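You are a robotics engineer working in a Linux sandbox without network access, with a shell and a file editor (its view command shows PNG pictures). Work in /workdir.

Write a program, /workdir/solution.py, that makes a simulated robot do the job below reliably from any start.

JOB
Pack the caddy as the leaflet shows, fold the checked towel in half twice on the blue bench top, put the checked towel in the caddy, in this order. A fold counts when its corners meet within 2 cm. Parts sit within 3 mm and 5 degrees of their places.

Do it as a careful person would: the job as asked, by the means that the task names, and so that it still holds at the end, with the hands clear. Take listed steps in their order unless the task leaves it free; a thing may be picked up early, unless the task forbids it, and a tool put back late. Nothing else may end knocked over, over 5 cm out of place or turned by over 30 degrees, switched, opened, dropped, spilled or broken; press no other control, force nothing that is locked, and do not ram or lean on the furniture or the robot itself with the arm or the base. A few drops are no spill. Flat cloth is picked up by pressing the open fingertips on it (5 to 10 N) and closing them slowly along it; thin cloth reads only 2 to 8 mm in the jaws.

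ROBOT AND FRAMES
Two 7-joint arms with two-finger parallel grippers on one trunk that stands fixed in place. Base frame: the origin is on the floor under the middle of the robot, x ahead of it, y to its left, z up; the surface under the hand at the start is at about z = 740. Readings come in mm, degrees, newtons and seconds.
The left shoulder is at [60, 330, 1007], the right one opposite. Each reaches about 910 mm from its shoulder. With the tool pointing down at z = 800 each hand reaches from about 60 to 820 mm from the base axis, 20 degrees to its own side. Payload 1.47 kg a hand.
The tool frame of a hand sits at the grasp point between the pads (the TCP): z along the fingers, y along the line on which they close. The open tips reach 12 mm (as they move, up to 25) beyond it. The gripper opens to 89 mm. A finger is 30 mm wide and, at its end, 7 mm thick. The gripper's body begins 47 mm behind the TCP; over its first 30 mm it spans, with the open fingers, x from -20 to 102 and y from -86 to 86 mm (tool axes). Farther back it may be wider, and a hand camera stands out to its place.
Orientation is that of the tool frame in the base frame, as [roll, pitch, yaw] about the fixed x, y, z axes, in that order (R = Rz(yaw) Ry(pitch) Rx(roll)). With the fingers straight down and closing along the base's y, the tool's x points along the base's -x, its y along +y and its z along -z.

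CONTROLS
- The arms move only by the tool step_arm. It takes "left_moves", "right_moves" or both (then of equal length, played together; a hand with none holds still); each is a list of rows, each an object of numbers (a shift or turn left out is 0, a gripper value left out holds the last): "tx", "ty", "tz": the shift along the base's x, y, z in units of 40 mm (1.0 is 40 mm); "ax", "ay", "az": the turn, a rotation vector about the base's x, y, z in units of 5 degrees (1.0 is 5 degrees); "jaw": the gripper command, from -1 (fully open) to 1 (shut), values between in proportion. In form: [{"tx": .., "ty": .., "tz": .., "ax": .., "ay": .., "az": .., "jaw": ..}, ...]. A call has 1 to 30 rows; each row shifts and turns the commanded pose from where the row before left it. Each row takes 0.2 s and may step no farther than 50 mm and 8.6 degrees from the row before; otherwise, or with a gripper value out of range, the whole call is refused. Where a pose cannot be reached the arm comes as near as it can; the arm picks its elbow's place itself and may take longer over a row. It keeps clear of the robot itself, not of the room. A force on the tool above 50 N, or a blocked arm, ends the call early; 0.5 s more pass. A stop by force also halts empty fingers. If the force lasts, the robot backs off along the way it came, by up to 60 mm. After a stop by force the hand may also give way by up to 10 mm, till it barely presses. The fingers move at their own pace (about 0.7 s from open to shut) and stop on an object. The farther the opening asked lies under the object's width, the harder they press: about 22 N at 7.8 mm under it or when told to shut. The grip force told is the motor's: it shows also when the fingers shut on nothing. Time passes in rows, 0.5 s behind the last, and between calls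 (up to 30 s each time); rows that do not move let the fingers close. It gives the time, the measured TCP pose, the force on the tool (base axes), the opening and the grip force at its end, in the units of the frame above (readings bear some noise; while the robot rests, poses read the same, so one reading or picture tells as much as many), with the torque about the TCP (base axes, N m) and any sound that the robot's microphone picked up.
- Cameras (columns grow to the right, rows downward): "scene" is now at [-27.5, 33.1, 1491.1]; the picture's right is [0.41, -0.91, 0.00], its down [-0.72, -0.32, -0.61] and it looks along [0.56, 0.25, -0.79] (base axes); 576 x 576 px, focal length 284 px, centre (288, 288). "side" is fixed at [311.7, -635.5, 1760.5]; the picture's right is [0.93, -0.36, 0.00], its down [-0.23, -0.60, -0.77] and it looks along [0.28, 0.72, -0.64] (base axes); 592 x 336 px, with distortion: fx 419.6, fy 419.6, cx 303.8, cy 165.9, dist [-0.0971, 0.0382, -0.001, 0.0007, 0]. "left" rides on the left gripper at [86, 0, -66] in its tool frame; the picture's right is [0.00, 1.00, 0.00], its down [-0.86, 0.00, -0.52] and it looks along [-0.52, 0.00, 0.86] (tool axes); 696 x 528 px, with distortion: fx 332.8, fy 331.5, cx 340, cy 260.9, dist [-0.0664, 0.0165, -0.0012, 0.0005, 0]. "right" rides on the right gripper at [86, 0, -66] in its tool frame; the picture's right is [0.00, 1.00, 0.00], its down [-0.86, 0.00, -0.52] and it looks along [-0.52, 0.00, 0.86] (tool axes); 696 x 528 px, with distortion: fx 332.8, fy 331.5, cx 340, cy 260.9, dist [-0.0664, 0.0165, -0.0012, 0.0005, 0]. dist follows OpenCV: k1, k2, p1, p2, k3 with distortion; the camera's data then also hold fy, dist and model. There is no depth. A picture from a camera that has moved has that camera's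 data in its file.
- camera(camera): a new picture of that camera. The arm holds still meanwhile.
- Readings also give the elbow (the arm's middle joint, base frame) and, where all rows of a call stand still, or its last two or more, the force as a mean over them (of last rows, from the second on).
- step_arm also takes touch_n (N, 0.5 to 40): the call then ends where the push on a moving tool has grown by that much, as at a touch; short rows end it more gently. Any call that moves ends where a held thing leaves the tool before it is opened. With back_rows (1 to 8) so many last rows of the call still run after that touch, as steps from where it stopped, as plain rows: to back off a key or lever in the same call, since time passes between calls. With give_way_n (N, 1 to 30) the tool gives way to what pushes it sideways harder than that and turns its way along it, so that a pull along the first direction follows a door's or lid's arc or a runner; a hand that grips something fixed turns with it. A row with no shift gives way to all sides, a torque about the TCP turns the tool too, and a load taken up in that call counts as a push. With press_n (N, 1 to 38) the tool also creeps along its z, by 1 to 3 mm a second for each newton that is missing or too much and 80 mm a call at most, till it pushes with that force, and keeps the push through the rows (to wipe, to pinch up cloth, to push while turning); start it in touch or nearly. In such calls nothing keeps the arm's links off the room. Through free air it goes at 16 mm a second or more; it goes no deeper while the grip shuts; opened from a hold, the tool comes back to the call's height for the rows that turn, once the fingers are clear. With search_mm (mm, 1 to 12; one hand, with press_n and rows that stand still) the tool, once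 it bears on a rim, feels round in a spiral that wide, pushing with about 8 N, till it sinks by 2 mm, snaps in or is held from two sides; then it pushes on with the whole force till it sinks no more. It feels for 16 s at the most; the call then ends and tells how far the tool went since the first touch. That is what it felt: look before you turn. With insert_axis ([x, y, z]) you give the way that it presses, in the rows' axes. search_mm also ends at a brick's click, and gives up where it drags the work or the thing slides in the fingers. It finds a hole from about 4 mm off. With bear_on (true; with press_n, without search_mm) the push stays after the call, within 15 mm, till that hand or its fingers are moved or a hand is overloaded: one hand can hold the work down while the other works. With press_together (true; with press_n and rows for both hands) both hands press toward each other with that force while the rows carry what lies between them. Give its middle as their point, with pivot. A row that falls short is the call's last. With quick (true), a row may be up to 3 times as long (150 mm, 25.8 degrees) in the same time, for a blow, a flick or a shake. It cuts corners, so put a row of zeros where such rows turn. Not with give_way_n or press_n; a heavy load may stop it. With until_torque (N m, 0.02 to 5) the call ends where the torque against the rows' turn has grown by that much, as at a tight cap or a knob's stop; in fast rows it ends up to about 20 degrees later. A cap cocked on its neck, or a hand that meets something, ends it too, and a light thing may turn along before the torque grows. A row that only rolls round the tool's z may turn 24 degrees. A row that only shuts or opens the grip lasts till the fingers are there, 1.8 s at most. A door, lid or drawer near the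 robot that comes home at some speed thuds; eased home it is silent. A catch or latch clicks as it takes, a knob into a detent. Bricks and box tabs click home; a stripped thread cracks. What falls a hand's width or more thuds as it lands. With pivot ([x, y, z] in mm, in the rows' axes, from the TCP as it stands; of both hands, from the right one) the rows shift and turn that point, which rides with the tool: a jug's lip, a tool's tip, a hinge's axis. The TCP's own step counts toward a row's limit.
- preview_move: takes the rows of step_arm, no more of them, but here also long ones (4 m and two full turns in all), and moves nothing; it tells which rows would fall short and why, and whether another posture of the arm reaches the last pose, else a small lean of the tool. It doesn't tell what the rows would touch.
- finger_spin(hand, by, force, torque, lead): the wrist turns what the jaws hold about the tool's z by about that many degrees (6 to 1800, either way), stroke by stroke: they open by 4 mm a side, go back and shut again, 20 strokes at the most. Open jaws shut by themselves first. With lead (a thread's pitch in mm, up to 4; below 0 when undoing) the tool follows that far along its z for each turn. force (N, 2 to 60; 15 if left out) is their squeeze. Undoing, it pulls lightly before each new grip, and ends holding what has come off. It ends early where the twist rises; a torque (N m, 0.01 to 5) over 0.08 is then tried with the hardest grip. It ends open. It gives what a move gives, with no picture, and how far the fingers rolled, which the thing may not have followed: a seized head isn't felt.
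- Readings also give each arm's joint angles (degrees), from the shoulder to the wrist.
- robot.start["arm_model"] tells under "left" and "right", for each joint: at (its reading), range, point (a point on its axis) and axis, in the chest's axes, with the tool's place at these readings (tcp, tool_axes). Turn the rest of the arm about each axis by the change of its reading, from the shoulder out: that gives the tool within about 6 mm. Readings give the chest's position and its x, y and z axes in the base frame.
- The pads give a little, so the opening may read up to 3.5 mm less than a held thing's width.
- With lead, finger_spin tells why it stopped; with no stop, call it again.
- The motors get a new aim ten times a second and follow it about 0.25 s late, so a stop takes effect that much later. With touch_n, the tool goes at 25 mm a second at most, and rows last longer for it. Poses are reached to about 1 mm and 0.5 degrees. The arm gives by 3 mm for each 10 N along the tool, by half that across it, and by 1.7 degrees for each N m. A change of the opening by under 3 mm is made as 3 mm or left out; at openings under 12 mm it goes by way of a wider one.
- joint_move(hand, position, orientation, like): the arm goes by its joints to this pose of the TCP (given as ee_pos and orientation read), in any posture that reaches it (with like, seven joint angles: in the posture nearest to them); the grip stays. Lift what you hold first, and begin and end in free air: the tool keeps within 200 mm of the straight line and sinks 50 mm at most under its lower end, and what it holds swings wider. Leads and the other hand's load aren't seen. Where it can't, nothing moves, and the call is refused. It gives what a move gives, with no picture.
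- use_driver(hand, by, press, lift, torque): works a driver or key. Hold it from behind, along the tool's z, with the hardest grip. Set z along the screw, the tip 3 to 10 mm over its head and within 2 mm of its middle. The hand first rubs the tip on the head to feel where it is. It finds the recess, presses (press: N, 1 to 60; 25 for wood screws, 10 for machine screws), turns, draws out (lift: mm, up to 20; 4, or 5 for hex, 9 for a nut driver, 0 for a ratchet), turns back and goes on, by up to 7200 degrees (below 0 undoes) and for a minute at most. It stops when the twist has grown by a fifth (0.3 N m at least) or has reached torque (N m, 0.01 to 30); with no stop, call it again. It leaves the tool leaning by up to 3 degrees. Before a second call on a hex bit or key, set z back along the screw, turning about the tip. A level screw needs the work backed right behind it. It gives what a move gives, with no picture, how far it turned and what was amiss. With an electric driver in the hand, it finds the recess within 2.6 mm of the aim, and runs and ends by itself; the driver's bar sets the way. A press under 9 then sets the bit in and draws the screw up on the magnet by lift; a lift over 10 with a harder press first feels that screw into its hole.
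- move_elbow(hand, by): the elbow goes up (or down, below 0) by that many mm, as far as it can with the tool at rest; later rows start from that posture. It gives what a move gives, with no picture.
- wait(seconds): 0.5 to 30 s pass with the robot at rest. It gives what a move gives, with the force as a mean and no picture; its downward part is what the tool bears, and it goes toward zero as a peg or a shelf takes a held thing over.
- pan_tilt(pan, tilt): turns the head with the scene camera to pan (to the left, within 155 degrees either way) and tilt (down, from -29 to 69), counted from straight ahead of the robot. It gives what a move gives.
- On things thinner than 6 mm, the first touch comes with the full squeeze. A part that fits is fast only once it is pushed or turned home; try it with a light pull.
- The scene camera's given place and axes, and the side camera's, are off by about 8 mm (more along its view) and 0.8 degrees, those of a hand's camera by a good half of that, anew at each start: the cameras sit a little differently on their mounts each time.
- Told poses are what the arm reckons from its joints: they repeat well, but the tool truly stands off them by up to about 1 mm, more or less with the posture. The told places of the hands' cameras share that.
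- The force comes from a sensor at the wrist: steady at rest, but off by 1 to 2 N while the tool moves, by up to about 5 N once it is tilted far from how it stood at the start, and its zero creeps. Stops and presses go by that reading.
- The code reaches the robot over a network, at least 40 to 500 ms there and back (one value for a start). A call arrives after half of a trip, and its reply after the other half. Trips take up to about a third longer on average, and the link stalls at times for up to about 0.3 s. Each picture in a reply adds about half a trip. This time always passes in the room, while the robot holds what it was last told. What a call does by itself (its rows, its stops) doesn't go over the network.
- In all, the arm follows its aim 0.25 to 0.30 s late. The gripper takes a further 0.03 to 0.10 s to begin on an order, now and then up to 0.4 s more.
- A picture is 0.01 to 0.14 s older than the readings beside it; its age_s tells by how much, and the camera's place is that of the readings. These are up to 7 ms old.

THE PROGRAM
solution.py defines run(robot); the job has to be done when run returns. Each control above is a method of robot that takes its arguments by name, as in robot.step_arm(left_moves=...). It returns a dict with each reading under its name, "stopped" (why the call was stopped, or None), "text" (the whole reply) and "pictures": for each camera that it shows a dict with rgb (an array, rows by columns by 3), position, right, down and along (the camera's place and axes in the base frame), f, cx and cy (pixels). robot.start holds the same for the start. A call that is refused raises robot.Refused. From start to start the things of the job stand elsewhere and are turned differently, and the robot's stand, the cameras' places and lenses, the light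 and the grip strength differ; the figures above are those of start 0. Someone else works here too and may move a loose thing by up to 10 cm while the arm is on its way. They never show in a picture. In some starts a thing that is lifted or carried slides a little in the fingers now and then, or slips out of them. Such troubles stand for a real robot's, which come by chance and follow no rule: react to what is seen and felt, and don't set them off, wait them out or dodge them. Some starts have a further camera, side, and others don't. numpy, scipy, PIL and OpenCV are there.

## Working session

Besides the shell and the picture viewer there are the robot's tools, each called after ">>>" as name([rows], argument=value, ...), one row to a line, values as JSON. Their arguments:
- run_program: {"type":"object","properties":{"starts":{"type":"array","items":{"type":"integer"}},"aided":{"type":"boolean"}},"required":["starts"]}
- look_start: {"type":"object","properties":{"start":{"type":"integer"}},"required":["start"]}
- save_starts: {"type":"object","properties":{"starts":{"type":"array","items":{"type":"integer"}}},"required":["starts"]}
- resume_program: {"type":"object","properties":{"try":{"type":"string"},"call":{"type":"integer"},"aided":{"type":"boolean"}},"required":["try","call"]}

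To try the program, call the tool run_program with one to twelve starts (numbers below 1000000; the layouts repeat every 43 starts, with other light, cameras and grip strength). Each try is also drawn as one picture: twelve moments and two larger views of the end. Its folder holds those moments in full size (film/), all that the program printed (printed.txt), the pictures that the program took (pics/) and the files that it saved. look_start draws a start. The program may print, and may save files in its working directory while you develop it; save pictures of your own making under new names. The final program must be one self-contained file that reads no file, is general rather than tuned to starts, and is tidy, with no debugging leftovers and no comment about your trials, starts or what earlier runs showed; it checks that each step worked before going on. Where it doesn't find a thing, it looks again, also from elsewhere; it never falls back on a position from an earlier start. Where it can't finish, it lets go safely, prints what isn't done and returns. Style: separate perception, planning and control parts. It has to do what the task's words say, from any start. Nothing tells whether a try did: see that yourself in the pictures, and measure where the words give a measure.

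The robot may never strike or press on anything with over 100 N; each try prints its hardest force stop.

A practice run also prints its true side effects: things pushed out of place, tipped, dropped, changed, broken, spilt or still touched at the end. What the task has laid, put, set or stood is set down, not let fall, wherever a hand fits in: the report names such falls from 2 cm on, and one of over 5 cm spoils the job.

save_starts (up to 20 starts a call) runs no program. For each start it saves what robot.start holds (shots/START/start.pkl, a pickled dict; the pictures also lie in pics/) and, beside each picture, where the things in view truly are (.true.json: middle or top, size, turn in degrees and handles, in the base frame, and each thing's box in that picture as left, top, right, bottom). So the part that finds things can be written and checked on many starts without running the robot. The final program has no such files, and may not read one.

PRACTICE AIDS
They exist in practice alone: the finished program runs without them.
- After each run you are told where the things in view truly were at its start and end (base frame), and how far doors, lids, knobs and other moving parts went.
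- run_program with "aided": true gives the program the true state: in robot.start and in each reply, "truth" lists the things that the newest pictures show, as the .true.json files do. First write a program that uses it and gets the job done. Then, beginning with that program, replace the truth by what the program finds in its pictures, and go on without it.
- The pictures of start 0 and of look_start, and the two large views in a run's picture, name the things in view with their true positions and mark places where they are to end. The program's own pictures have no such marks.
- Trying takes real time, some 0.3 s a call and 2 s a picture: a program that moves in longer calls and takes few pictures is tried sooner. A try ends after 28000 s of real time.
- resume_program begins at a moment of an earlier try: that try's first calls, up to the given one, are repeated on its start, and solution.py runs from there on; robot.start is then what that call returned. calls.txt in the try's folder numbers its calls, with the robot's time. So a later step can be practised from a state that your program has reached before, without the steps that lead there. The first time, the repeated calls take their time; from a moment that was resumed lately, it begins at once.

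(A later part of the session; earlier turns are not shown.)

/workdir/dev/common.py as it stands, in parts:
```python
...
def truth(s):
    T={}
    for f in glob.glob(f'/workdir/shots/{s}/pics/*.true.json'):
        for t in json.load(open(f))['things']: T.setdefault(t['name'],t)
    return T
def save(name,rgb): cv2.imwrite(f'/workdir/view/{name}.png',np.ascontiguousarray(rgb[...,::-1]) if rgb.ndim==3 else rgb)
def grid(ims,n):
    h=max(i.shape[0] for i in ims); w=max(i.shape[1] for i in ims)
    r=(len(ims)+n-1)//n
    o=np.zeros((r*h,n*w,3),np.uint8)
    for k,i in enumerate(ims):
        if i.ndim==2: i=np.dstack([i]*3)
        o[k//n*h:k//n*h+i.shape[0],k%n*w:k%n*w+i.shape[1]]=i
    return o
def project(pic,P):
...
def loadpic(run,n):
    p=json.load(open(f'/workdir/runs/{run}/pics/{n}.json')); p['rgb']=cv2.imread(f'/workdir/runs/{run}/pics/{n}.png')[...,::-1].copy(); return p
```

>>> run_program(starts=[0], aided=true)

```text
start 0: the program ran to its end; ended at 89 s after 88 calls; force stops 0; side effects: none; picture: runs/005_start0/film.png
truly, at the start (base frame, mm): wooden caddy middle [438.0, 597.0, 861.0], turned -180.0 degrees; oil bottle middle [617.0, 10.0, 890.0], turned -10.0 degrees; tape roll middle [710.0, 315.0, 844.0], turned -61.0 degrees; round capacitor middle [709.0, 208.0, 869.0], turned -133.0 degrees; pocket torch middle [694.0, 541.0, 890.0], turned -88.0 degrees; grease tin middle [648.0, 406.0, 858.0], turned 0.0 degrees; solder tube middle [659.0, -53.0, 872.0], turned 126.0 degrees; copper wire reel middle [522.0, 12.0, 860.0], turned -94.0 degrees; fuse tube middle [788.0, 86.0, 862.0], turned 18.0 degrees; checked towel middle [461.0, 245.0, 836.0], its own corners [[321.0, 66.0, 836.0], [600.0, 68.0, 836.0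], [594.0, 422.0, 836.0], [324.0, 423.0, 836.0]], 99% lying open; blue bench top top [685.0, 445.0, 835.0], turned -90.0 degrees; caddy top [438.0, 655.0, 843.0], turned -180.0 degrees
truly, at the end (base frame, mm): wooden caddy middle [438.0, 597.0, 861.0], turned -180.0 degrees; oil bottle middle [617.0, 10.0, 890.0], turned -10.0 degrees; tape roll middle [710.0, 315.0, 844.0], turned -61.0 degrees; round capacitor middle [709.0, 208.0, 869.0], turned -133.0 degrees; pocket torch middle [694.0, 541.0, 890.0], turned -88.0 degrees; grease tin middle [648.0, 406.0, 858.0], turned 0.0 degrees; solder tube middle [659.0, -53.0, 872.0], turned 126.0 degrees; copper wire reel middle [522.0, 12.0, 860.0], turned -94.0 degrees; fuse tube middle [788.0, 86.0, 862.0], turned 18.0 degrees; checked towel middle [461.0, 245.0, 836.0], its own corners [[321.0, 66.0, 836.0], [600.0, 68.0, 836.0], [594.0, 422.0, 836.0], [324.0, 423.0, 836.0]], 99% lying open; caddy top [438.0, 655.0, 843.0], turned -180.0 degrees
 -0.2] w 88.8 []
move left [ 700   30 1000] err [-11.8   4.1   0.1] 1.8 t 54.4 q [-155.0, -69.2, 99.6, 21.5, 104.4, 111.1, 84.8] F [-0.1, 0.0, 0.0] w 88.8 []
move left [700  30 930] err [ 0.7 -0.5  0. ] 0.2 t 56.2 q [-151.9, -74.8, 99.8, 26.8, 104.4, 107.3, 78.3] F [0.1, 0.2, -0.1] w 88.8 []
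move left [ 700   30 1000] err [ -0.6   0.1 -55.9] 0.3 t 57.5 q [-155.3, -74.3, 99.9, 21.1, 105.6, 107.7, 81.2] F [-0.2, 0.0, 0.0] w 88.8 []
move left [ 520  150 1150] err [ 0.7 -0.8 -1.2] 0.2 t 60.9 q [-106.7, -59.2, 60.5, 74.0, 63.3, 123.3, -16.9] F [-0.2, 0.3, 0.0] w 88.8 []
move right [ 500 -300 1180] err [-44.9 -29.   -3.7] 25.7 t 64.2 q [148.0, -89.9, -11.3, 89.9, -78.2, 154.0, -175.2] F [0.2, -0.1, -0.3] w 88.8 []
move right [ 520  -30 1230] err [ -47.3 -214.8  -40.3] 35.3 t 65.5 q [162.5, -94.6, -3.6, 92.2, -86.4, 149.2, -175.3] F [0.2, 0.0, -0.4] w 88.8 []
move left [ 520  150 1150] err [-1.2  0.7  0.9] 0.2 t 67.5 q [-107.1, -60.0, 59.2, 74.1, 64.2, 124.3, 2.0] F [-0.1, 0.1, 0.0] w 88.8 []
move left [ 520  150 1150] err [ 0.8 -0.1 -0.3] 0.1 t 68.8 q [-106.5, -58.7, 61.0, 73.9, 62.8, 122.9, -16.8] F [0.0, 0.3, -0.2] w 88.8 []
move left [ 520  150 1150] err [-0.4  0.3 -0.3] 0.4 t 71.4 q [-109.5, -63.6, 55.3, 73.9, 68.5, 127.5, 46.0] F [0.0, 0.2, 0.0] w 88.8 []
move left [ 520  150 1150] err [-0.2 -0.8  0. ] 0.5 t 72.9 q [-110.9, -64.8, 53.6, 73.5, 71.0, 129.4, 70.1] F [0.1, 0.2, 0.1] w 88.8 []
move left [ 520  150 1150] err [0.4 0.  0.5] 0.2 t 74.5 q [-110.1, -63.4, 55.5, 73.1, 68.9, 128.0, 46.1] F [0.2, 0.1, 0.1] w 44.8 []
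move left [ 520  150 1150] err [0.1 0.3 0.1] 0.2 t 76.0 q [-111.2, -65.2, 53.4, 73.3, 71.1, 129.7, 70.4] F [-0.2, -0.4, 0.1] w 44.8 []
move left [ 520  150 1150] err [ 0.1  0.  -0.2] 0.1 t 77.6 q [-110.2, -63.8, 55.1, 73.4, 69.3, 128.3, 45.7] F [0.0, 0.0, -0.1] w 17.6 []
move left [ 520  150 1150] err [-0.3  0.   0.3] 0.1 t 79.0 q [-111.4, -65.4, 53.0, 73.3, 71.5, 130.0, 70.2] F [0.0, 0.0, -0.1] w 17.6 []
move left [ 520  150 1150] err [ 0.1 -0.9  0.4] 0.5 t 80.6 q [-111.1, -65.1, 53.3, 73.7, 71.5, 129.6, 67.9] F [0.1, 0.1, 0.0] w 44.8 []
move left [ 520  150 1150] err [-0.1  0.8 -1.2] 0.3 t 82.4 q [-113.0, -67.0, 51.2, 73.1, 73.8, 132.0, 114.6] F [0.1, -0.2, 0.2] w 44.8 []
move left [ 520  150 1150] err [0.4 0.2 0.7] 0.6 t 86.8 q [-106.2, -58.3, 61.2, 73.9, 62.2, 122.5, -19.8] F [-0.1, -0.4, 0.0] w 44.8 []
move left [ 520  150 1150] err [-0.5  1.4  0.2] 0.3 t 88.7 q [-103.8, -54.5, 65.1, 74.6, 57.6, 119.2, -60.0] F [0.2, 0.1, 0.0] w 44.8 []
```

```bash
cd /workdir; r=$(ls -d runs/* | tail -1); echo $r; cut -c1-600 $r/printed.txt; ls $r/pics | grep png | tr '\n' ' '
```

```text
runs/005_start0
move left [ 450  400 1120] err [0.5 0.2 0. ] 0.2 t 2.8 q [-55.2, -19.6, 36.2, 107.1, 11.2, 88.8, 79.1] F [-0.1, -0.1, 0.0] w 88.8 []
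move left [ 450  400 1100] err [ 0.4 -0.5 -1. ] 0.2 t 5.8 q [-38.4, -17.2, 23.6, 111.2, 6.7, 84.7, -6.3] F [0.1, -0.1, 0.1] w 88.8 []
PV [[180, 330, 1000], [180, 330, 860]] "left hand would fall short: row 2 (row 2: the arm would meet the robot's body; short by 99.0 mm and 0.0 degrees; no clear posture reaches the last pose from here; it does with the tool turned by [-11.0, 11.0, 0.0] degrees about the base axes)" ['left hand would fall short']
PV [[180, 440, 1000], [180, 440, 860]] 'every row is in reach' ['every row is in reach']
PV [[220, 330, 1000], [220, 330, 860]] 'every row is in reach' ['every row is in reach']
PV [[260, 330, 1000], [260, 330, 860]] 'every row is in reach' ['every row is in reach']
PV [[200, 100, 1000], [200, 100, 860]] 'every row is in reach' ['every row is in reach']
PV [[200, -30, 1000], [200, -30, 860]] 'every row is in reach' ['every row is in reach']
PV [[180, 330, 1000], [180, 330, 860]] "left hand would fall short: row 1, 2 (row 1: the arm would meet the robot's body; short by 10.0 mm and 3.0 degrees; no clear posture reaches the last pose from here; it does with the tool turned by [0.0, 30.0, 0.0] degrees about the base axes)" ['left hand would fall short']
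PV [[180, 440, 1000], [180, 440, 860]] 'every row is in reach' ['every row is in reach']
PV [[220, 330, 1000], [220, 330, 860]] 'every row is in reach' ['every row is in reach']
PV [[260, 330, 1000], [260, 330, 860]] 'every row is in reach' ['every row is in reach']
PV [[200, 100, 1000], [200, 100, 860]] 'every row is in reach' ['every row is in reach']
PV [[200, -30, 1000], [200, -30, 860]] 'every row is in reach' ['every row is in reach']
PV [[180, 330, 1000], [180, 330, 860]] "left hand would fall short: row 1, 2 (row 1: the arm would meet the robot's body; short by 8.0 mm and 3.0 degrees; no clear posture reaches the last pose from here; it does with the tool turned by [0.0, 30.0, 0.0] degrees about the base axes)" ['left hand would fall short']
PV [[180, 440, 1000], [180, 440, 860]] 'every row is in reach' ['every row is in reach']
PV [[220, 330, 1000], [220, 330, 860]] 'every row is in reach' ['every row is in reach']
PV [[260, 330, 1000], [260, 330, 860]] 'every row is in reach' ['every row is in reach']
PV [[200, 100, 1000], [200, 100, 860]] 'every row is in reach' ['every row is in reach']
PV [[200, -30, 1000], [200, -30, 860]] 'every row is in reach' ['every row is in reach']
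PV [[816, -104, 1000], [816, -104, 885]] 'left hand would fall short: row 1, 2 (row 1: the arm is stretched; short by 241.0 mm and 15.0 degrees; no clear posture reaches the last pose from here)' ['left hand would fall short']
PV [[816, -104, 1000], [816, -104, 885]] 'left hand would fall short: row 1, 2 (row 1: the arm is stretched; short by 143.0 mm and 10.0 degrees; no clear posture reaches the last pose from here)' ['left hand would fall short']
PV [[816, -104, 1000], [816, -104, 885]] 'left hand would fall short: row 1, 2 (row 1: the arm is stretched; short by 58.0 mm and 5.0 degrees; no clear posture reaches the last pose from here)' ['left hand would fall short']
PV [[816, -104, 1000], [816, -104, 885]] 'every row is in reach' ['every row is in reach']
PV [[816, -104, 1000], [816, -104, 885]] 'every row is in reach' ['every row is in reach']
move left [ 438  500 1000] err [0.5 0.4 0.4] 0.1 t 10.0 q [-45.6, -12.4, 19.6, 123.7, 4.5, 68.0, -8.0] F [-0.1, 0.1, 0.1] w 88.8 []
move left [470 500 960] err [-1.3  0.3  0.4] 0.2 t 12.9 q [-48.8, -4.9, 25.4, 123.0, 2.6, 61.6, 75.3] F [-0.2, 0.0, 0.2] w 88.8 []
move left [438 500 980] err [ 4.2  0.1 -0.9] 18.7 t 18.9 q [-162.2, -107.9, 37.9, 112.7, 90.3, 153.7, 175.6] F [0.0, -0.3, 0.0] w 88.8 []
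move left [400 500 980] err [42.1  0.1 -0.6] 130.9 t 20.0 q [-162.3, -107.6, 38.2, 112.6, 90.4, 153.8, 175.5] F [0.1, 0.2, 0.1] w 88.8 []
move left [438 470 990] err [  4.1  30.1 -10.6] 158.8 t 21.0 q [-162.3, -107.6, 38.2, 112.6, 90.3, 153.8, 175.5] F [0.0, 0.0, 0.0] w 88.8 []
move left [460 500 950] err [-17.9   0.1  29.4] 79.2 t 22.1 q [-162.3, -107.6, 38.2, 112.6, 90.3, 153.8, 175.5] F [0.0, 0.1, -0.1] w 88.8 []
move left [ 560  300 1050] err [-117.9  200.1  -70.6] 40.1 t 23.2 q [-162.3, -107.6, 38.2, 112.6, 90.3, 153.8, 175.5] F [0.1, 0.2, 0.2] w 88.8 []
move left [ 560  300 1050] err [-113.3  190.1  -68.8] 31.2 t 24.0 q [-158.8, -105.8, 39.9, 112.3, 88.3, 151.4, 175.5] F [0.1, -0.5, 0.2] w 88.8 []
move left [ 610  500 1000] err [ 0.3 -0.2  0.3] 0.6 t 26.5 q [-134.9, -98.2, 57.5, 115.7, 105.8, 101.9, 138.1] F [0.2, -0.2, 0.1] w 88.8 []
move left [610 500 965] err [-0.7  0.5  0.2] 0.5 t 27.3 q [-130.4, -97.8, 63.9, 119.4, 106.6, 95.4, 137.3] F [0.0, -0.1, 0.0] w 88.8 []
move left [ 580  370 1000] err [-0.1 -0.2 -0.6] 0.4 t 29.1 q [-108.9, -97.6, 59.4, 123.5, 90.2, 91.4, 159.5] F [-0.1, -0.2, 0.2] w 88.8 []
move left [580 370 930] err [ 0.7 -0.2  0.6] 0.3 t 30.2 q [-102.3, -96.4, 71.3, 128.4, 93.4, 80.6, 160.2] F [0.2, 0.0, 0.2] w 88.8 []
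move left [ 630  260 1000] err [-0.2  0.5  0.2] 0.2 t 31.8 q [-102.5, -90.1, 64.4, 113.6, 90.6, 85.6, 158.8] F [-0.2, 0.0, 0.1] w 88.8 []
move left [630 260 915] err [ 0.3 -0.2 -0.8] 0.2 t 33.1 q [-98.6, -96.8, 73.7, 119.5, 99.2, 79.7, 158.4] F [-0.3, 0.0, 0.1] w 88.8 []
move left [ 560  250 1050] err [  53.6    7.9 -103.7] 54.3 t 34.5 q [-100.9, -91.2, 69.2, 114.2, 87.6, 86.5, 175.3] F [0.0, 0.4, 0.1] w 88.8 []
move left [ 560  250 1050] err [  53.5    7.6 -103.9] 150.1 t 35.3 q [-100.9, -91.2, 69.2, 114.2, 87.6, 86.6, 175.2] F [-0.1, 0.0, 0.2] w 88.8 []
move left [ 560  200 1050] err [ 1.  -0.5  0.3] 0.4 t 39.2 q [-107.0, -65.6, 67.9, 89.1, 64.6, 110.3, 64.4] F [0.0, 0.3, -0.2] w 88.8 []
move left [ 690  125 1000] err [-0.7 -0.2 -0.2] 0.5 t 41.7 q [-106.8, -74.6, 75.8, 95.1, 97.7, 84.9, 126.3] F [0.1, -0.2, 0.0] w 88.8 []
move left [690 125 925] err [0.7 0.6 1. ] 0.4 t 42.8 q [-104.9, -80.0, 81.5, 100.3, 103.7, 79.8, 122.3] F [0.1, -0.4, 0.4] w 88.8 []
move left [ 690  125 1000] err [-0.7 -0.4 -1.7] 0.4 t 44.0 q [-106.6, -75.0, 75.7, 95.2, 97.5, 84.8, 126.3] F [0.2, -0.3, -0.3] w 88.8 []
move left [ 600   95 1000] err [0.  0.  0.7] 0.3 t 46.0 q [-105.7, -64.9, 77.6, 98.0, 93.0, 105.8, 77.9] F [-0.2, -0.2, 0.1] w 88.8 []
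move left [600  95 930] err [-0.1  0.2 -0.5] 0.4 t 47.1 q [-104.6, -69.6, 82.9, 103.4, 97.0, 101.5, 73.5] F [0.0, -0.2, 0.0] w 88.8 []
move left [ 600   95 1000] err [0.3 0.2 0.4] 0.3 t 48.3 q [-105.9, -65.2, 77.5, 97.6, 92.9, 106.0, 78.2] F [0.0, -0.3, -0.1] w 88.8 []
move left [ 520   95 1000] err [-0.3 -0.4 -0.2] 0.3 t 49.6 q [-89.9, -67.1, 68.7, 115.4, 89.3, 107.3, 74.8] F [0.2, 0.1, 0.0] w 88.8 []
move left [520  95 915] err [ 0.3  0.6 -0.4] 0.3 t 50.8 q [-89.4, -71.5, 77.6, 121.8, 95.8, 102.0, 69.7] F [-0.2, 0.1, 0.2] w 88.8 []
move left [ 520   95 1000] err [-0.3 -0.4  0.5] 0.1 t 52.2 q [-90.2, -66.9, 68.8, 115.0, 89.1, 107.5, 74.8] F [0.5, 0.2, -0.2] w 88.8 []
move left [ 700   30 1000] err [-11.8   4.1   0.1] 1.8 t 54.4 q [-155.0, -69.2, 99.6, 21.5, 104.4, 111.1, 84.8] F [-0.1, 0.0, 0.0] w 88.8 []
move left [700  30 930] err [ 0.7 -0.5  0. ] 0.2 t 56.2 q [-151.9, -74.8, 99.8, 26.8, 104.4, 107.3, 78.3] F [0.1, 0.2, -0.1] w 88.8 []
move left [ 700   30 1000] err [ -0.6   0.1 -55.9] 0.3 t 57.5 q [-155.3, -74.3, 99.9, 21.1, 105.6, 107.7, 81.2] F [-0.2, 0.0, 0.0] w 88.8 []
move left [ 520  150 1150] err [ 0.7 -0.8 -1.2] 0.2 t 60.9 q [-106.7, -59.2, 60.5, 74.0, 63.3, 123.3, -16.9] F [-0.2, 0.3, 0.0] w 88.8 []
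move right [ 500 -300 1180] err [-44.9 -29.   -3.7] 25.7 t 64.2 q [148.0, -89.9, -11.3, 89.9, -78.2, 154.0, -175.2] F [0.2, -0.1, -0.3] w 88.8 []
move right [ 520  -30 1230] err [ -47.3 -214.8  -40.3] 35.3 t 65.5 q [162.5, -94.6, -3.6, 92.2, -86.4, 149.2, -175.3] F [0.2, 0.0, -0.4] w 88.8 []
move left [ 520  150 1150] err [-1.2  0.7  0.9] 0.2 t 67.5 q [-107.1, -60.0, 59.2, 74.1, 64.2, 124.3, 2.0] F [-0.1, 0.1, 0.0] w 88.8 []
move left [ 520  150 1150] err [ 0.8 -0.1 -0.3] 0.1 t 68.8 q [-106.5, -58.7, 61.0, 73.9, 62.8, 122.9, -16.8] F [0.0, 0.3, -0.2] w 88.8 []
move left [ 520  150 1150] err [-0.4  0.3 -0.3] 0.4 t 71.4 q [-109.5, -63.6, 55.3, 73.9, 68.5, 127.5, 46.0] F [0.0, 0.2, 0.0] w 88.8 []
move left [ 520  150 1150] err [-0.2 -0.8  0. ] 0.5 t 72.9 q [-110.9, -64.8, 53.6, 73.5, 71.0, 129.4, 70.1] F [0.1, 0.2, 0.1] w 88.8 []
move left [ 520  150 1150] err [0.4 0.  0.5] 0.2 t 74.5 q [-110.1, -63.4, 55.5, 73.1, 68.9, 128.0, 46.1] F [0.2, 0.1, 0.1] w 44.8 []
move left [ 520  150 1150] err [0.1 0.3 0.1] 0.2 t 76.0 q [-111.2, -65.2, 53.4, 73.3, 71.1, 129.7, 70.4] F [-0.2, -0.4, 0.1] w 44.8 []
move left [ 520  150 1150] err [ 0.1  0.  -0.2] 0.1 t 77.6 q [-110.2, -63.8, 55.1, 73.4, 69.3, 128.3, 45.7] F [0.0, 0.0, -0.1] w 17.6 []
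move left [ 520  150 1150] err [-0.3  0.   0.3] 0.1 t 79.0 q [-111.4, -65.4, 53.0, 73.3, 71.5, 130.0, 70.2] F [0.0, 0.0, -0.1] w 17.6 []
move left [ 520  150 1150] err [ 0.1 -0.9  0.4] 0.5 t 80.6 q [-111.1, -65.1, 53.3, 73.7, 71.5, 129.6, 67.9] F [0.1, 0.1, 0.0] w 44.8 []
move left [ 520  150 1150] err [-0.1  0.8 -1.2] 0.3 t 82.4 q [-113.0, -67.0, 51.2, 73.1, 73.8, 132.0, 114.6] F [0.1, -0.2, 0.2] w 44.8 []
move left [ 520  150 1150] err [0.4 0.2 0.7] 0.6 t 86.8 q [-106.2, -58.3, 61.2, 73.9, 62.2, 122.5, -19.8] F [-0.1, -0.4, 0.0] w 44.8 []
move left [ 520  150 1150] err [-0.5  1.4  0.2] 0.3 t 88.7 q [-103.8, -54.5, 65.1, 74.6, 57.6, 119.2, -60.0] F [0.2, 0.1, 0.0] w 44.8 []
000_left.png 000_right.png 000_scene.png 000_side.png 028_left.png 031_left.png 034_left.png 036_left.png 038_left.png 040_left.png 046_left.png 050_left.png 053_left.png 061_left.png 066_left.png 070_left.png 075_left.png 084_right.png 088_right.png 091_right.png 095_right.png 098_right.png 102_right.png 
```

```bash
cd /workdir/dev; python3 - <<'E'
from common import *
def rd(n): return cv2.imread(f'/workdir/runs/005_start0/pics/{n}.png')[...,::-1]
save('a',grid([rd(n+'_left')[::-1,::-1] for n in ['046','050','053','061','066','070']],3))
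save('b',grid([rd(n+'_right') for n in ['084','088','091','095','098','102']],3))
E
```

```text
(no output)
```

View /workdir/view/a.png

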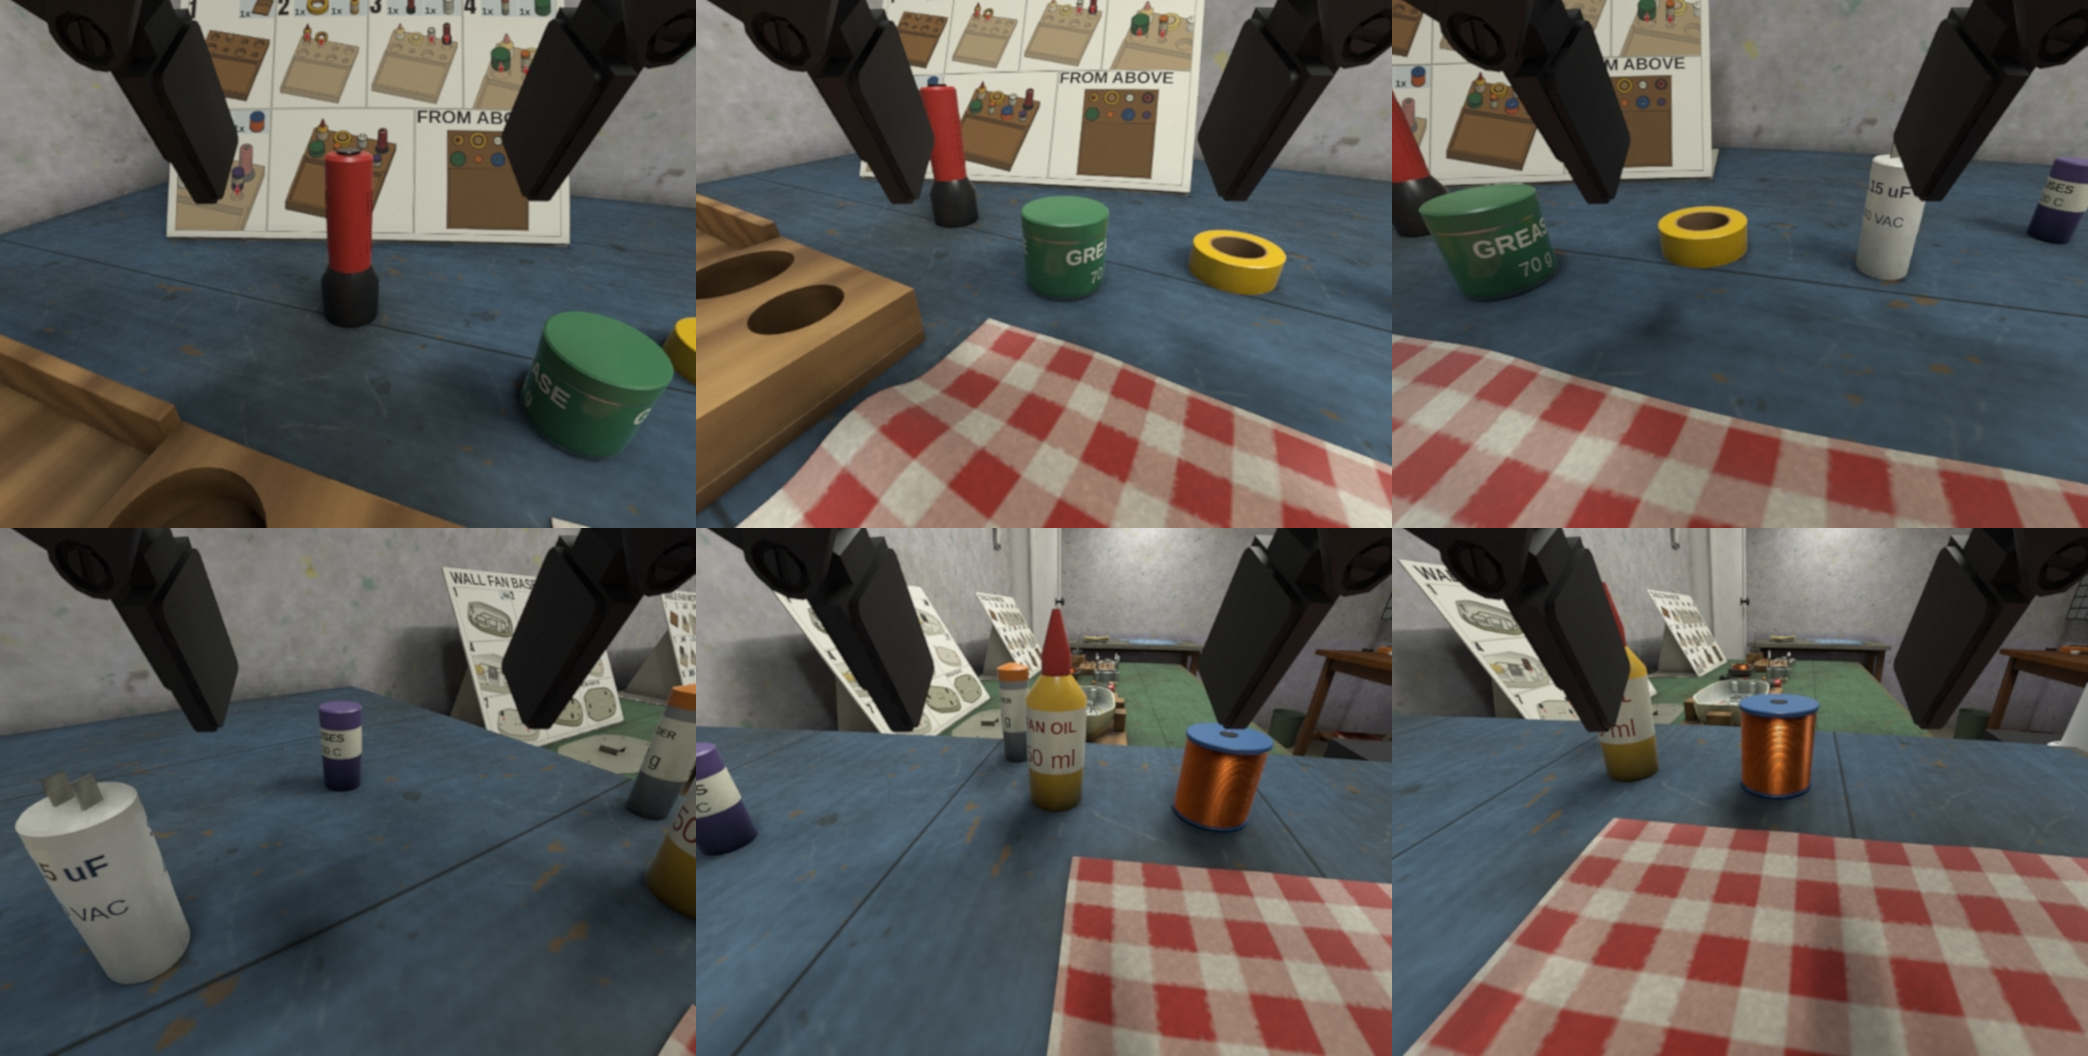

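View /workdir/view/b.png

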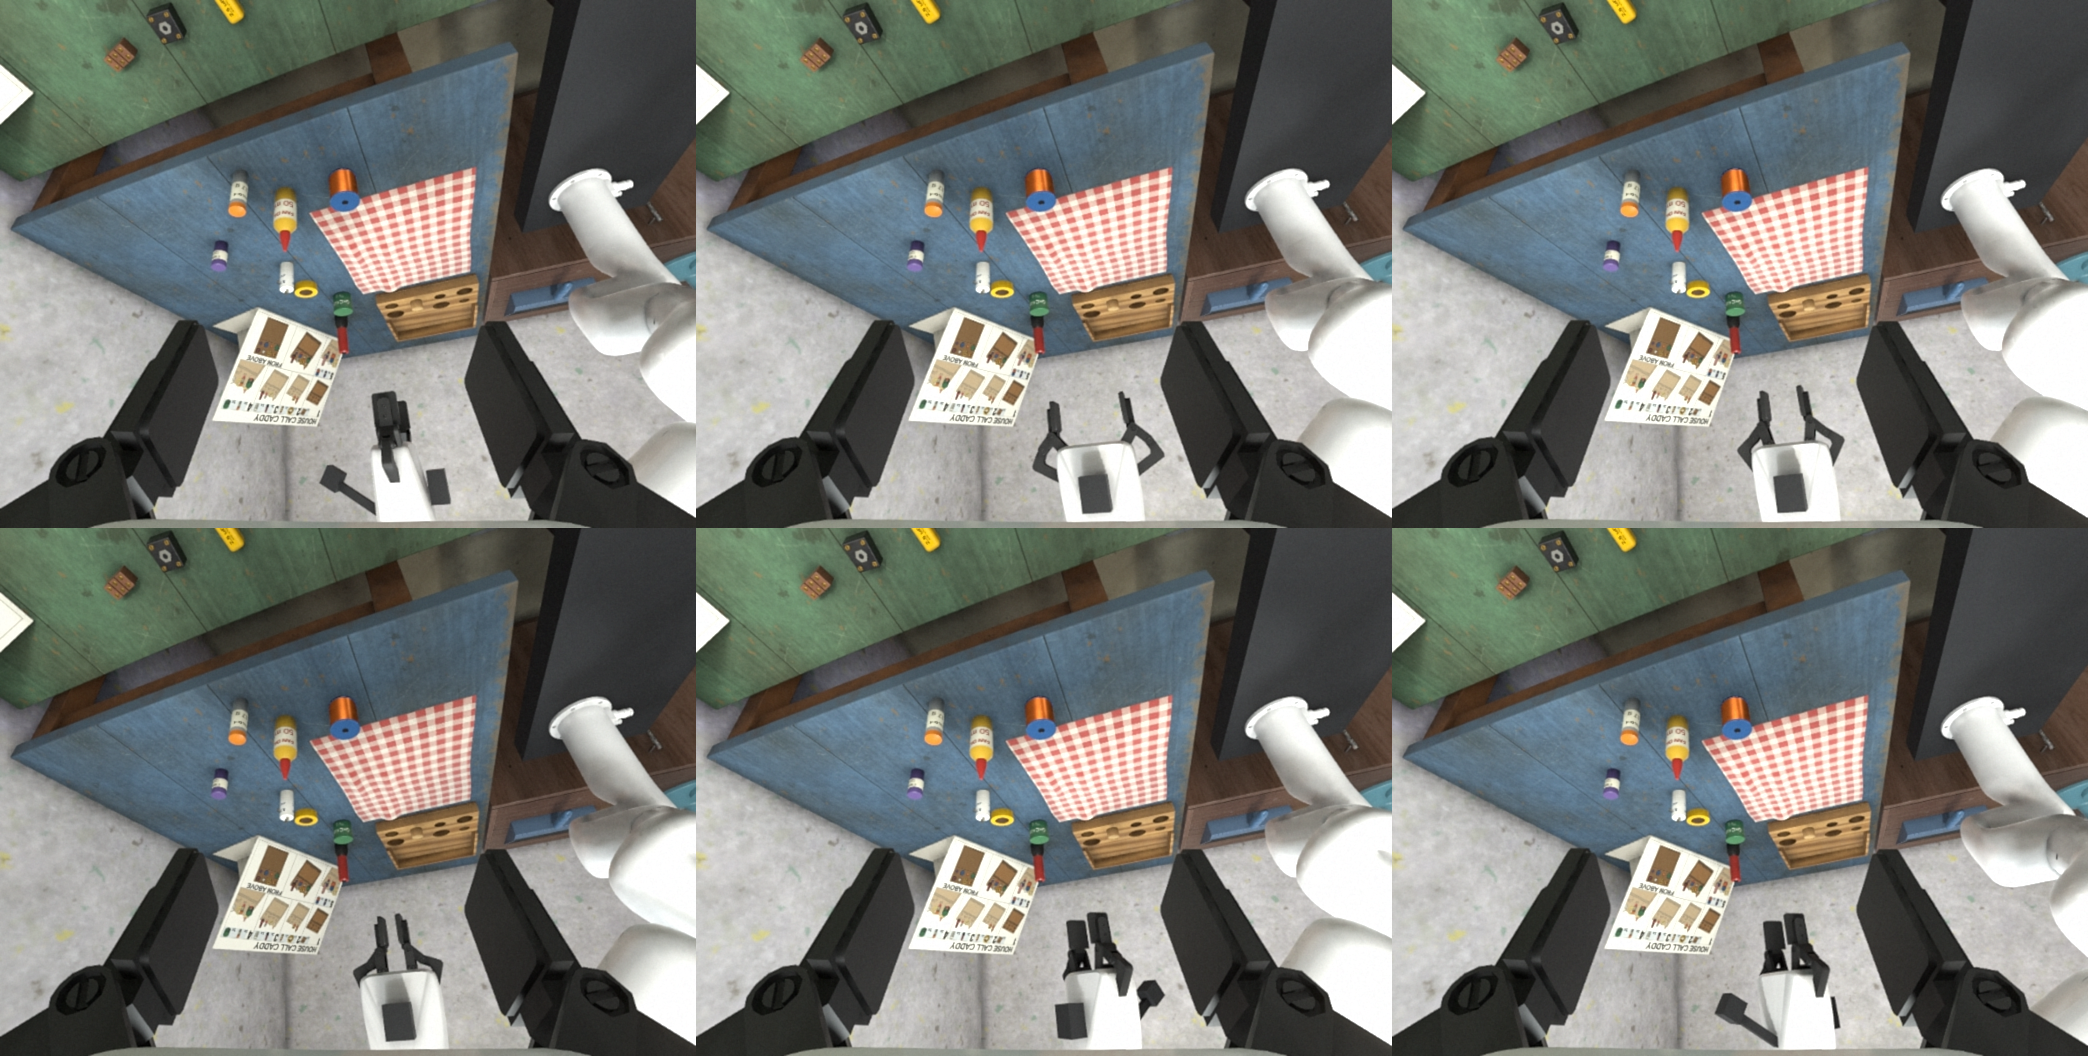

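```bash
cd /workdir/dev; cat > ba0.py <<'E'
from common import *
from scipy.spatial.transform import Rotation as Rot
from scipy.optimize import least_squares
from scipy.ndimage import map_coordinates
def corr(p,m):
    R=np.column_stack([p['right'],p['down'],p['along']]); R2=R@Rot.from_rotvec(np.radians(m[3:6])).as_matrix()
    q=dict(p); q['position']=np.array(p['position'])+R@m[:3]; q['right'],q['down'],q['along']=R2.T; return q
if __name__=='__main__':
  pics=[loadpic('004_start0',n+'_left') for n in ['000','015','017','020','003']]+[loadpic('005_start0',n+'_left') for n in ['028','031','034']]
  H=np.array([[-93,127,17.5],[31,127,14.5],[93,127,20.5],[-93,65,24.5],[-31,65,11.7],[31,65,22.5],[93,65,13.5]])
  def world(x,L):
    a=np.radians(x[8]); c,s=np.cos(a),np.sin(a)
    return np.stack([x[6]+c*L[:,0]-s*L[:,1],x[7]+s*L[:,0]+c*L[:,1],x[9]+0*L[:,0]],-1)
  th=np.arange(40)*2*np.pi/40
  def model(x,dr=0):
    h=x[10:31].reshape(7,3)
    L=np.concatenate([np.stack([a+(r+dr)*np.cos(th),b+(r+dr)*np.sin(th)],-1) for a,b,r in h]); return world(x,L)
  x=np.r_[np.zeros(6),438,597,180,867,H.ravel()]
  obs=[]
  for it,rng in enumerate([14,10,6,3,2,2]):
    obs=[]
    for p in pics:
        q=corr(p,x); uv=project(q,model(x)); n=project(q,model(x,.5))-uv
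        t=np.roll(uv.reshape(7,40,2),-1,1)-np.roll(uv.reshape(7,40,2),1,1); t=t.reshape(-1,2); nn=np.stack([t[:,1],-t[:,0]],-1); nn*=np.sign((nn*n).sum(1))[:,None]; n=nn/np.linalg.norm(nn,axis=1)[:,None]
        g=cv2.GaussianBlur(p['rgb'][...,0].astype(np.float32),(0,0),.7)
        s=np.arange(-rng-1,rng+1.01,.25); S=uv[:,None]+s[None,:,None]*n[:,None]
        v=map_coordinates(g,[S[...,1],S[...,0]],order=3,cval=np.nan,prefilter=True) if 0 else cv2.remap(g,S[...,0].astype(np.float32),S[...,1].astype(np.float32),cv2.INTER_CUBIC)
        d=v[:,8:]-v[:,:-8]; k=d.argmax(1); ok=(d.max(1)>12)&(k>0)&(k<d.shape[1]-1)&(uv[:,0]>10)&(uv[:,0]<686)&(uv[:,1]>10)&(uv[:,1]<518)
        obs.append((uv+s[4:-4][k][:,None]*n,n,ok))
    def res(x):
        r=[]
        for p,(o,n,ok) in zip(pics,obs):
            r.append(((project(corr(p,x),model(x))-o)*n).sum(1)[ok])
        h=x[10:31].reshape(7,3); d=h-H
        r.append(np.r_[100*(d[:,0].mean()),100*(d[:,1].mean()),100*(d[:3,1]*H[:3,0]).sum()/100+100*(d[3:,1]*H[3:,0]).sum()/100, d.ravel()*(3 if it<3 else .001)])
        return np.concatenate(r)
    s=least_squares(res,x,loss='soft_l1',f_scale=.4); x=s.x
    print(np.round(x[:10],2),np.median(abs(s.fun)),[int(o[2].sum()) for o in obs])
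  print(np.round(x[10:].reshape(7,3),2))
  for p,(o,n,ok) in zip(pics,obs):
    r=((project(corr(p,x),model(x))-o)*n).sum(1)[ok]; print(np.round(np.linalg.lstsq(n[ok],r,rcond=None)[0],2),r.std().round(2))
  np.save('m0.npy',x)
E
python3 ba0.py
```

```text
[ 6.0000e+00  2.5400e+00  6.5700e+00  5.0000e-02 -1.5000e-01  5.3000e-01
  4.3772e+02  5.9707e+02  1.8010e+02  8.6428e+02] 0.529904074496163 [280, 278, 278, 280, 120, 232, 212, 275]
[ 5.7300e+00  2.5400e+00  6.5700e+00  4.0000e-02 -8.0000e-02  5.9000e-01
  4.3779e+02  5.9709e+02  1.8005e+02  8.6463e+02] 0.18281978608633948 [280, 278, 278, 280, 120, 262, 280, 279]
[ 5.7000e+00  2.5600e+00  6.5800e+00  4.0000e-02 -7.0000e-02  5.8000e-01
  4.3778e+02  5.9708e+02  1.8006e+02  8.6466e+02] 0.2414376081113211 [280, 278, 278, 280, 120, 263, 280, 279]
[ 5.7200e+00  2.5700e+00  6.5700e+00  4.0000e-02 -8.0000e-02  5.8000e-01
  4.3778e+02  5.9708e+02  1.8005e+02  8.6464e+02] 0.24062187123334722 [280, 278, 278, 280, 120, 263, 280, 279]
[ 5.7400e+00  2.5400e+00  6.5700e+00  4.0000e-02 -8.0000e-02  5.8000e-01
  4.3778e+02  5.9708e+02  1.8005e+02  8.6460e+02] 0.23807450607424627 [280, 278, 278, 280, 120, 263, 280, 279]
[ 5.7600e+00  2.5200e+00  6.5600e+00  3.0000e-02 -9.0000e-02  5.8000e-01
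  4.3778e+02  5.9708e+02  1.8005e+02  8.6459e+02] 0.24203513269147114 [280, 278, 278, 280, 120, 263, 280, 279]
[[-94.48 126.35  17.49]
 [ 31.53 126.47  14.47]
 [ 93.66 126.52  20.49]
 [-94.47  65.41  24.51]
 [-30.45  65.41  11.5 ]
 [ 31.57  65.43  22.51]
 [ 93.65  65.41  13.5 ]]
[-0.07 -0.06] 0.24
[-0.1  -0.04] 0.23
[ 0.11 -0.05] 0.2
[-0.04  0.07] 0.18
[-0.07  0.21] 0.24
[ 0.41 -0.22] 0.42
[-0.33 -0.12] 0.35
[0.04 0.29] 0.31
```

```bash
cd /workdir/dev; cat > draw0.py <<'E'
from ba0 import *
x=np.load('m0.npy'); T=truth(0)
def vrect(p,c,z0,z1,hw,s,e=None):
    d=np.array(c[:2])-p['position'][:2]; d/=np.linalg.norm(d)
    if e is None: e=np.array([d[1],-d[0]])
    X,Z=np.meshgrid(np.arange(-hw*s,hw*s)/s,z1-np.arange((z1-z0)*s)/s)
    uv=project(p,np.dstack([c[0]+X*e[0],c[1]+X*e[1],Z])).astype(np.float32)
    return cv2.remap(p['rgb'],uv[...,0],uv[...,1],cv2.INTER_CUBIC)
ims=[]
for n,k in [('oil bottle','066'),('tape roll','053'),('round capacitor','053'),('pocket torch','046'),('grease tin','050'),('solder tube','066'),('copper wire reel','070'),('fuse tube','061')]:
    p=corr(loadpic('005_start0',k+'_left'),x); im=vrect(p,T[n]['centre'],825,955,30,4)
    im=np.clip(im*1.4,0,255).astype(np.uint8)
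    for h in range(0,120,10):
        y=(120-h)*4; cv2.line(im,(0,y),(25,y),(255,255,0),1); cv2.line(im,(115,y),(125,y),(0,255,255),1); cv2.putText(im,str(h),(0,y-2),0,.35,(255,255,0))
    for r in range(-25,26,5): cv2.line(im,(120+r*4,505),(120+r*4,520),(255,255,0),1)
    ims.append(im)
a=grid(ims,8)
ims=[]
for k,e in [('084',(1,0)),('088',(1,0)),('091',(1,0)),('095',(1,0))]:
    p=loadpic('005_start0',k+'_right'); im=vrect(p,[520,150],1110,1300,120,2,e)
    for h in range(-30,150,10):
        y=(150-h)*2; cv2.line(im,(0,y),(480,y),(255,0,0),1) if h%50==0 else cv2.line(im,(0,y),(15,y),(255,0,0),1); cv2.putText(im,str(-h),(16,y+2),0,.35,(0,0,255))
    for r in range(-110,111,10): cv2.line(im,(240+r*2,370 if r%50 else 0),(240+r*2,380),(255,0,0),1)
    ims.append(im)
save('a',np.vstack([a,grid(ims,4)]))
E
python3 draw0.py
```

```text
(no output)
```

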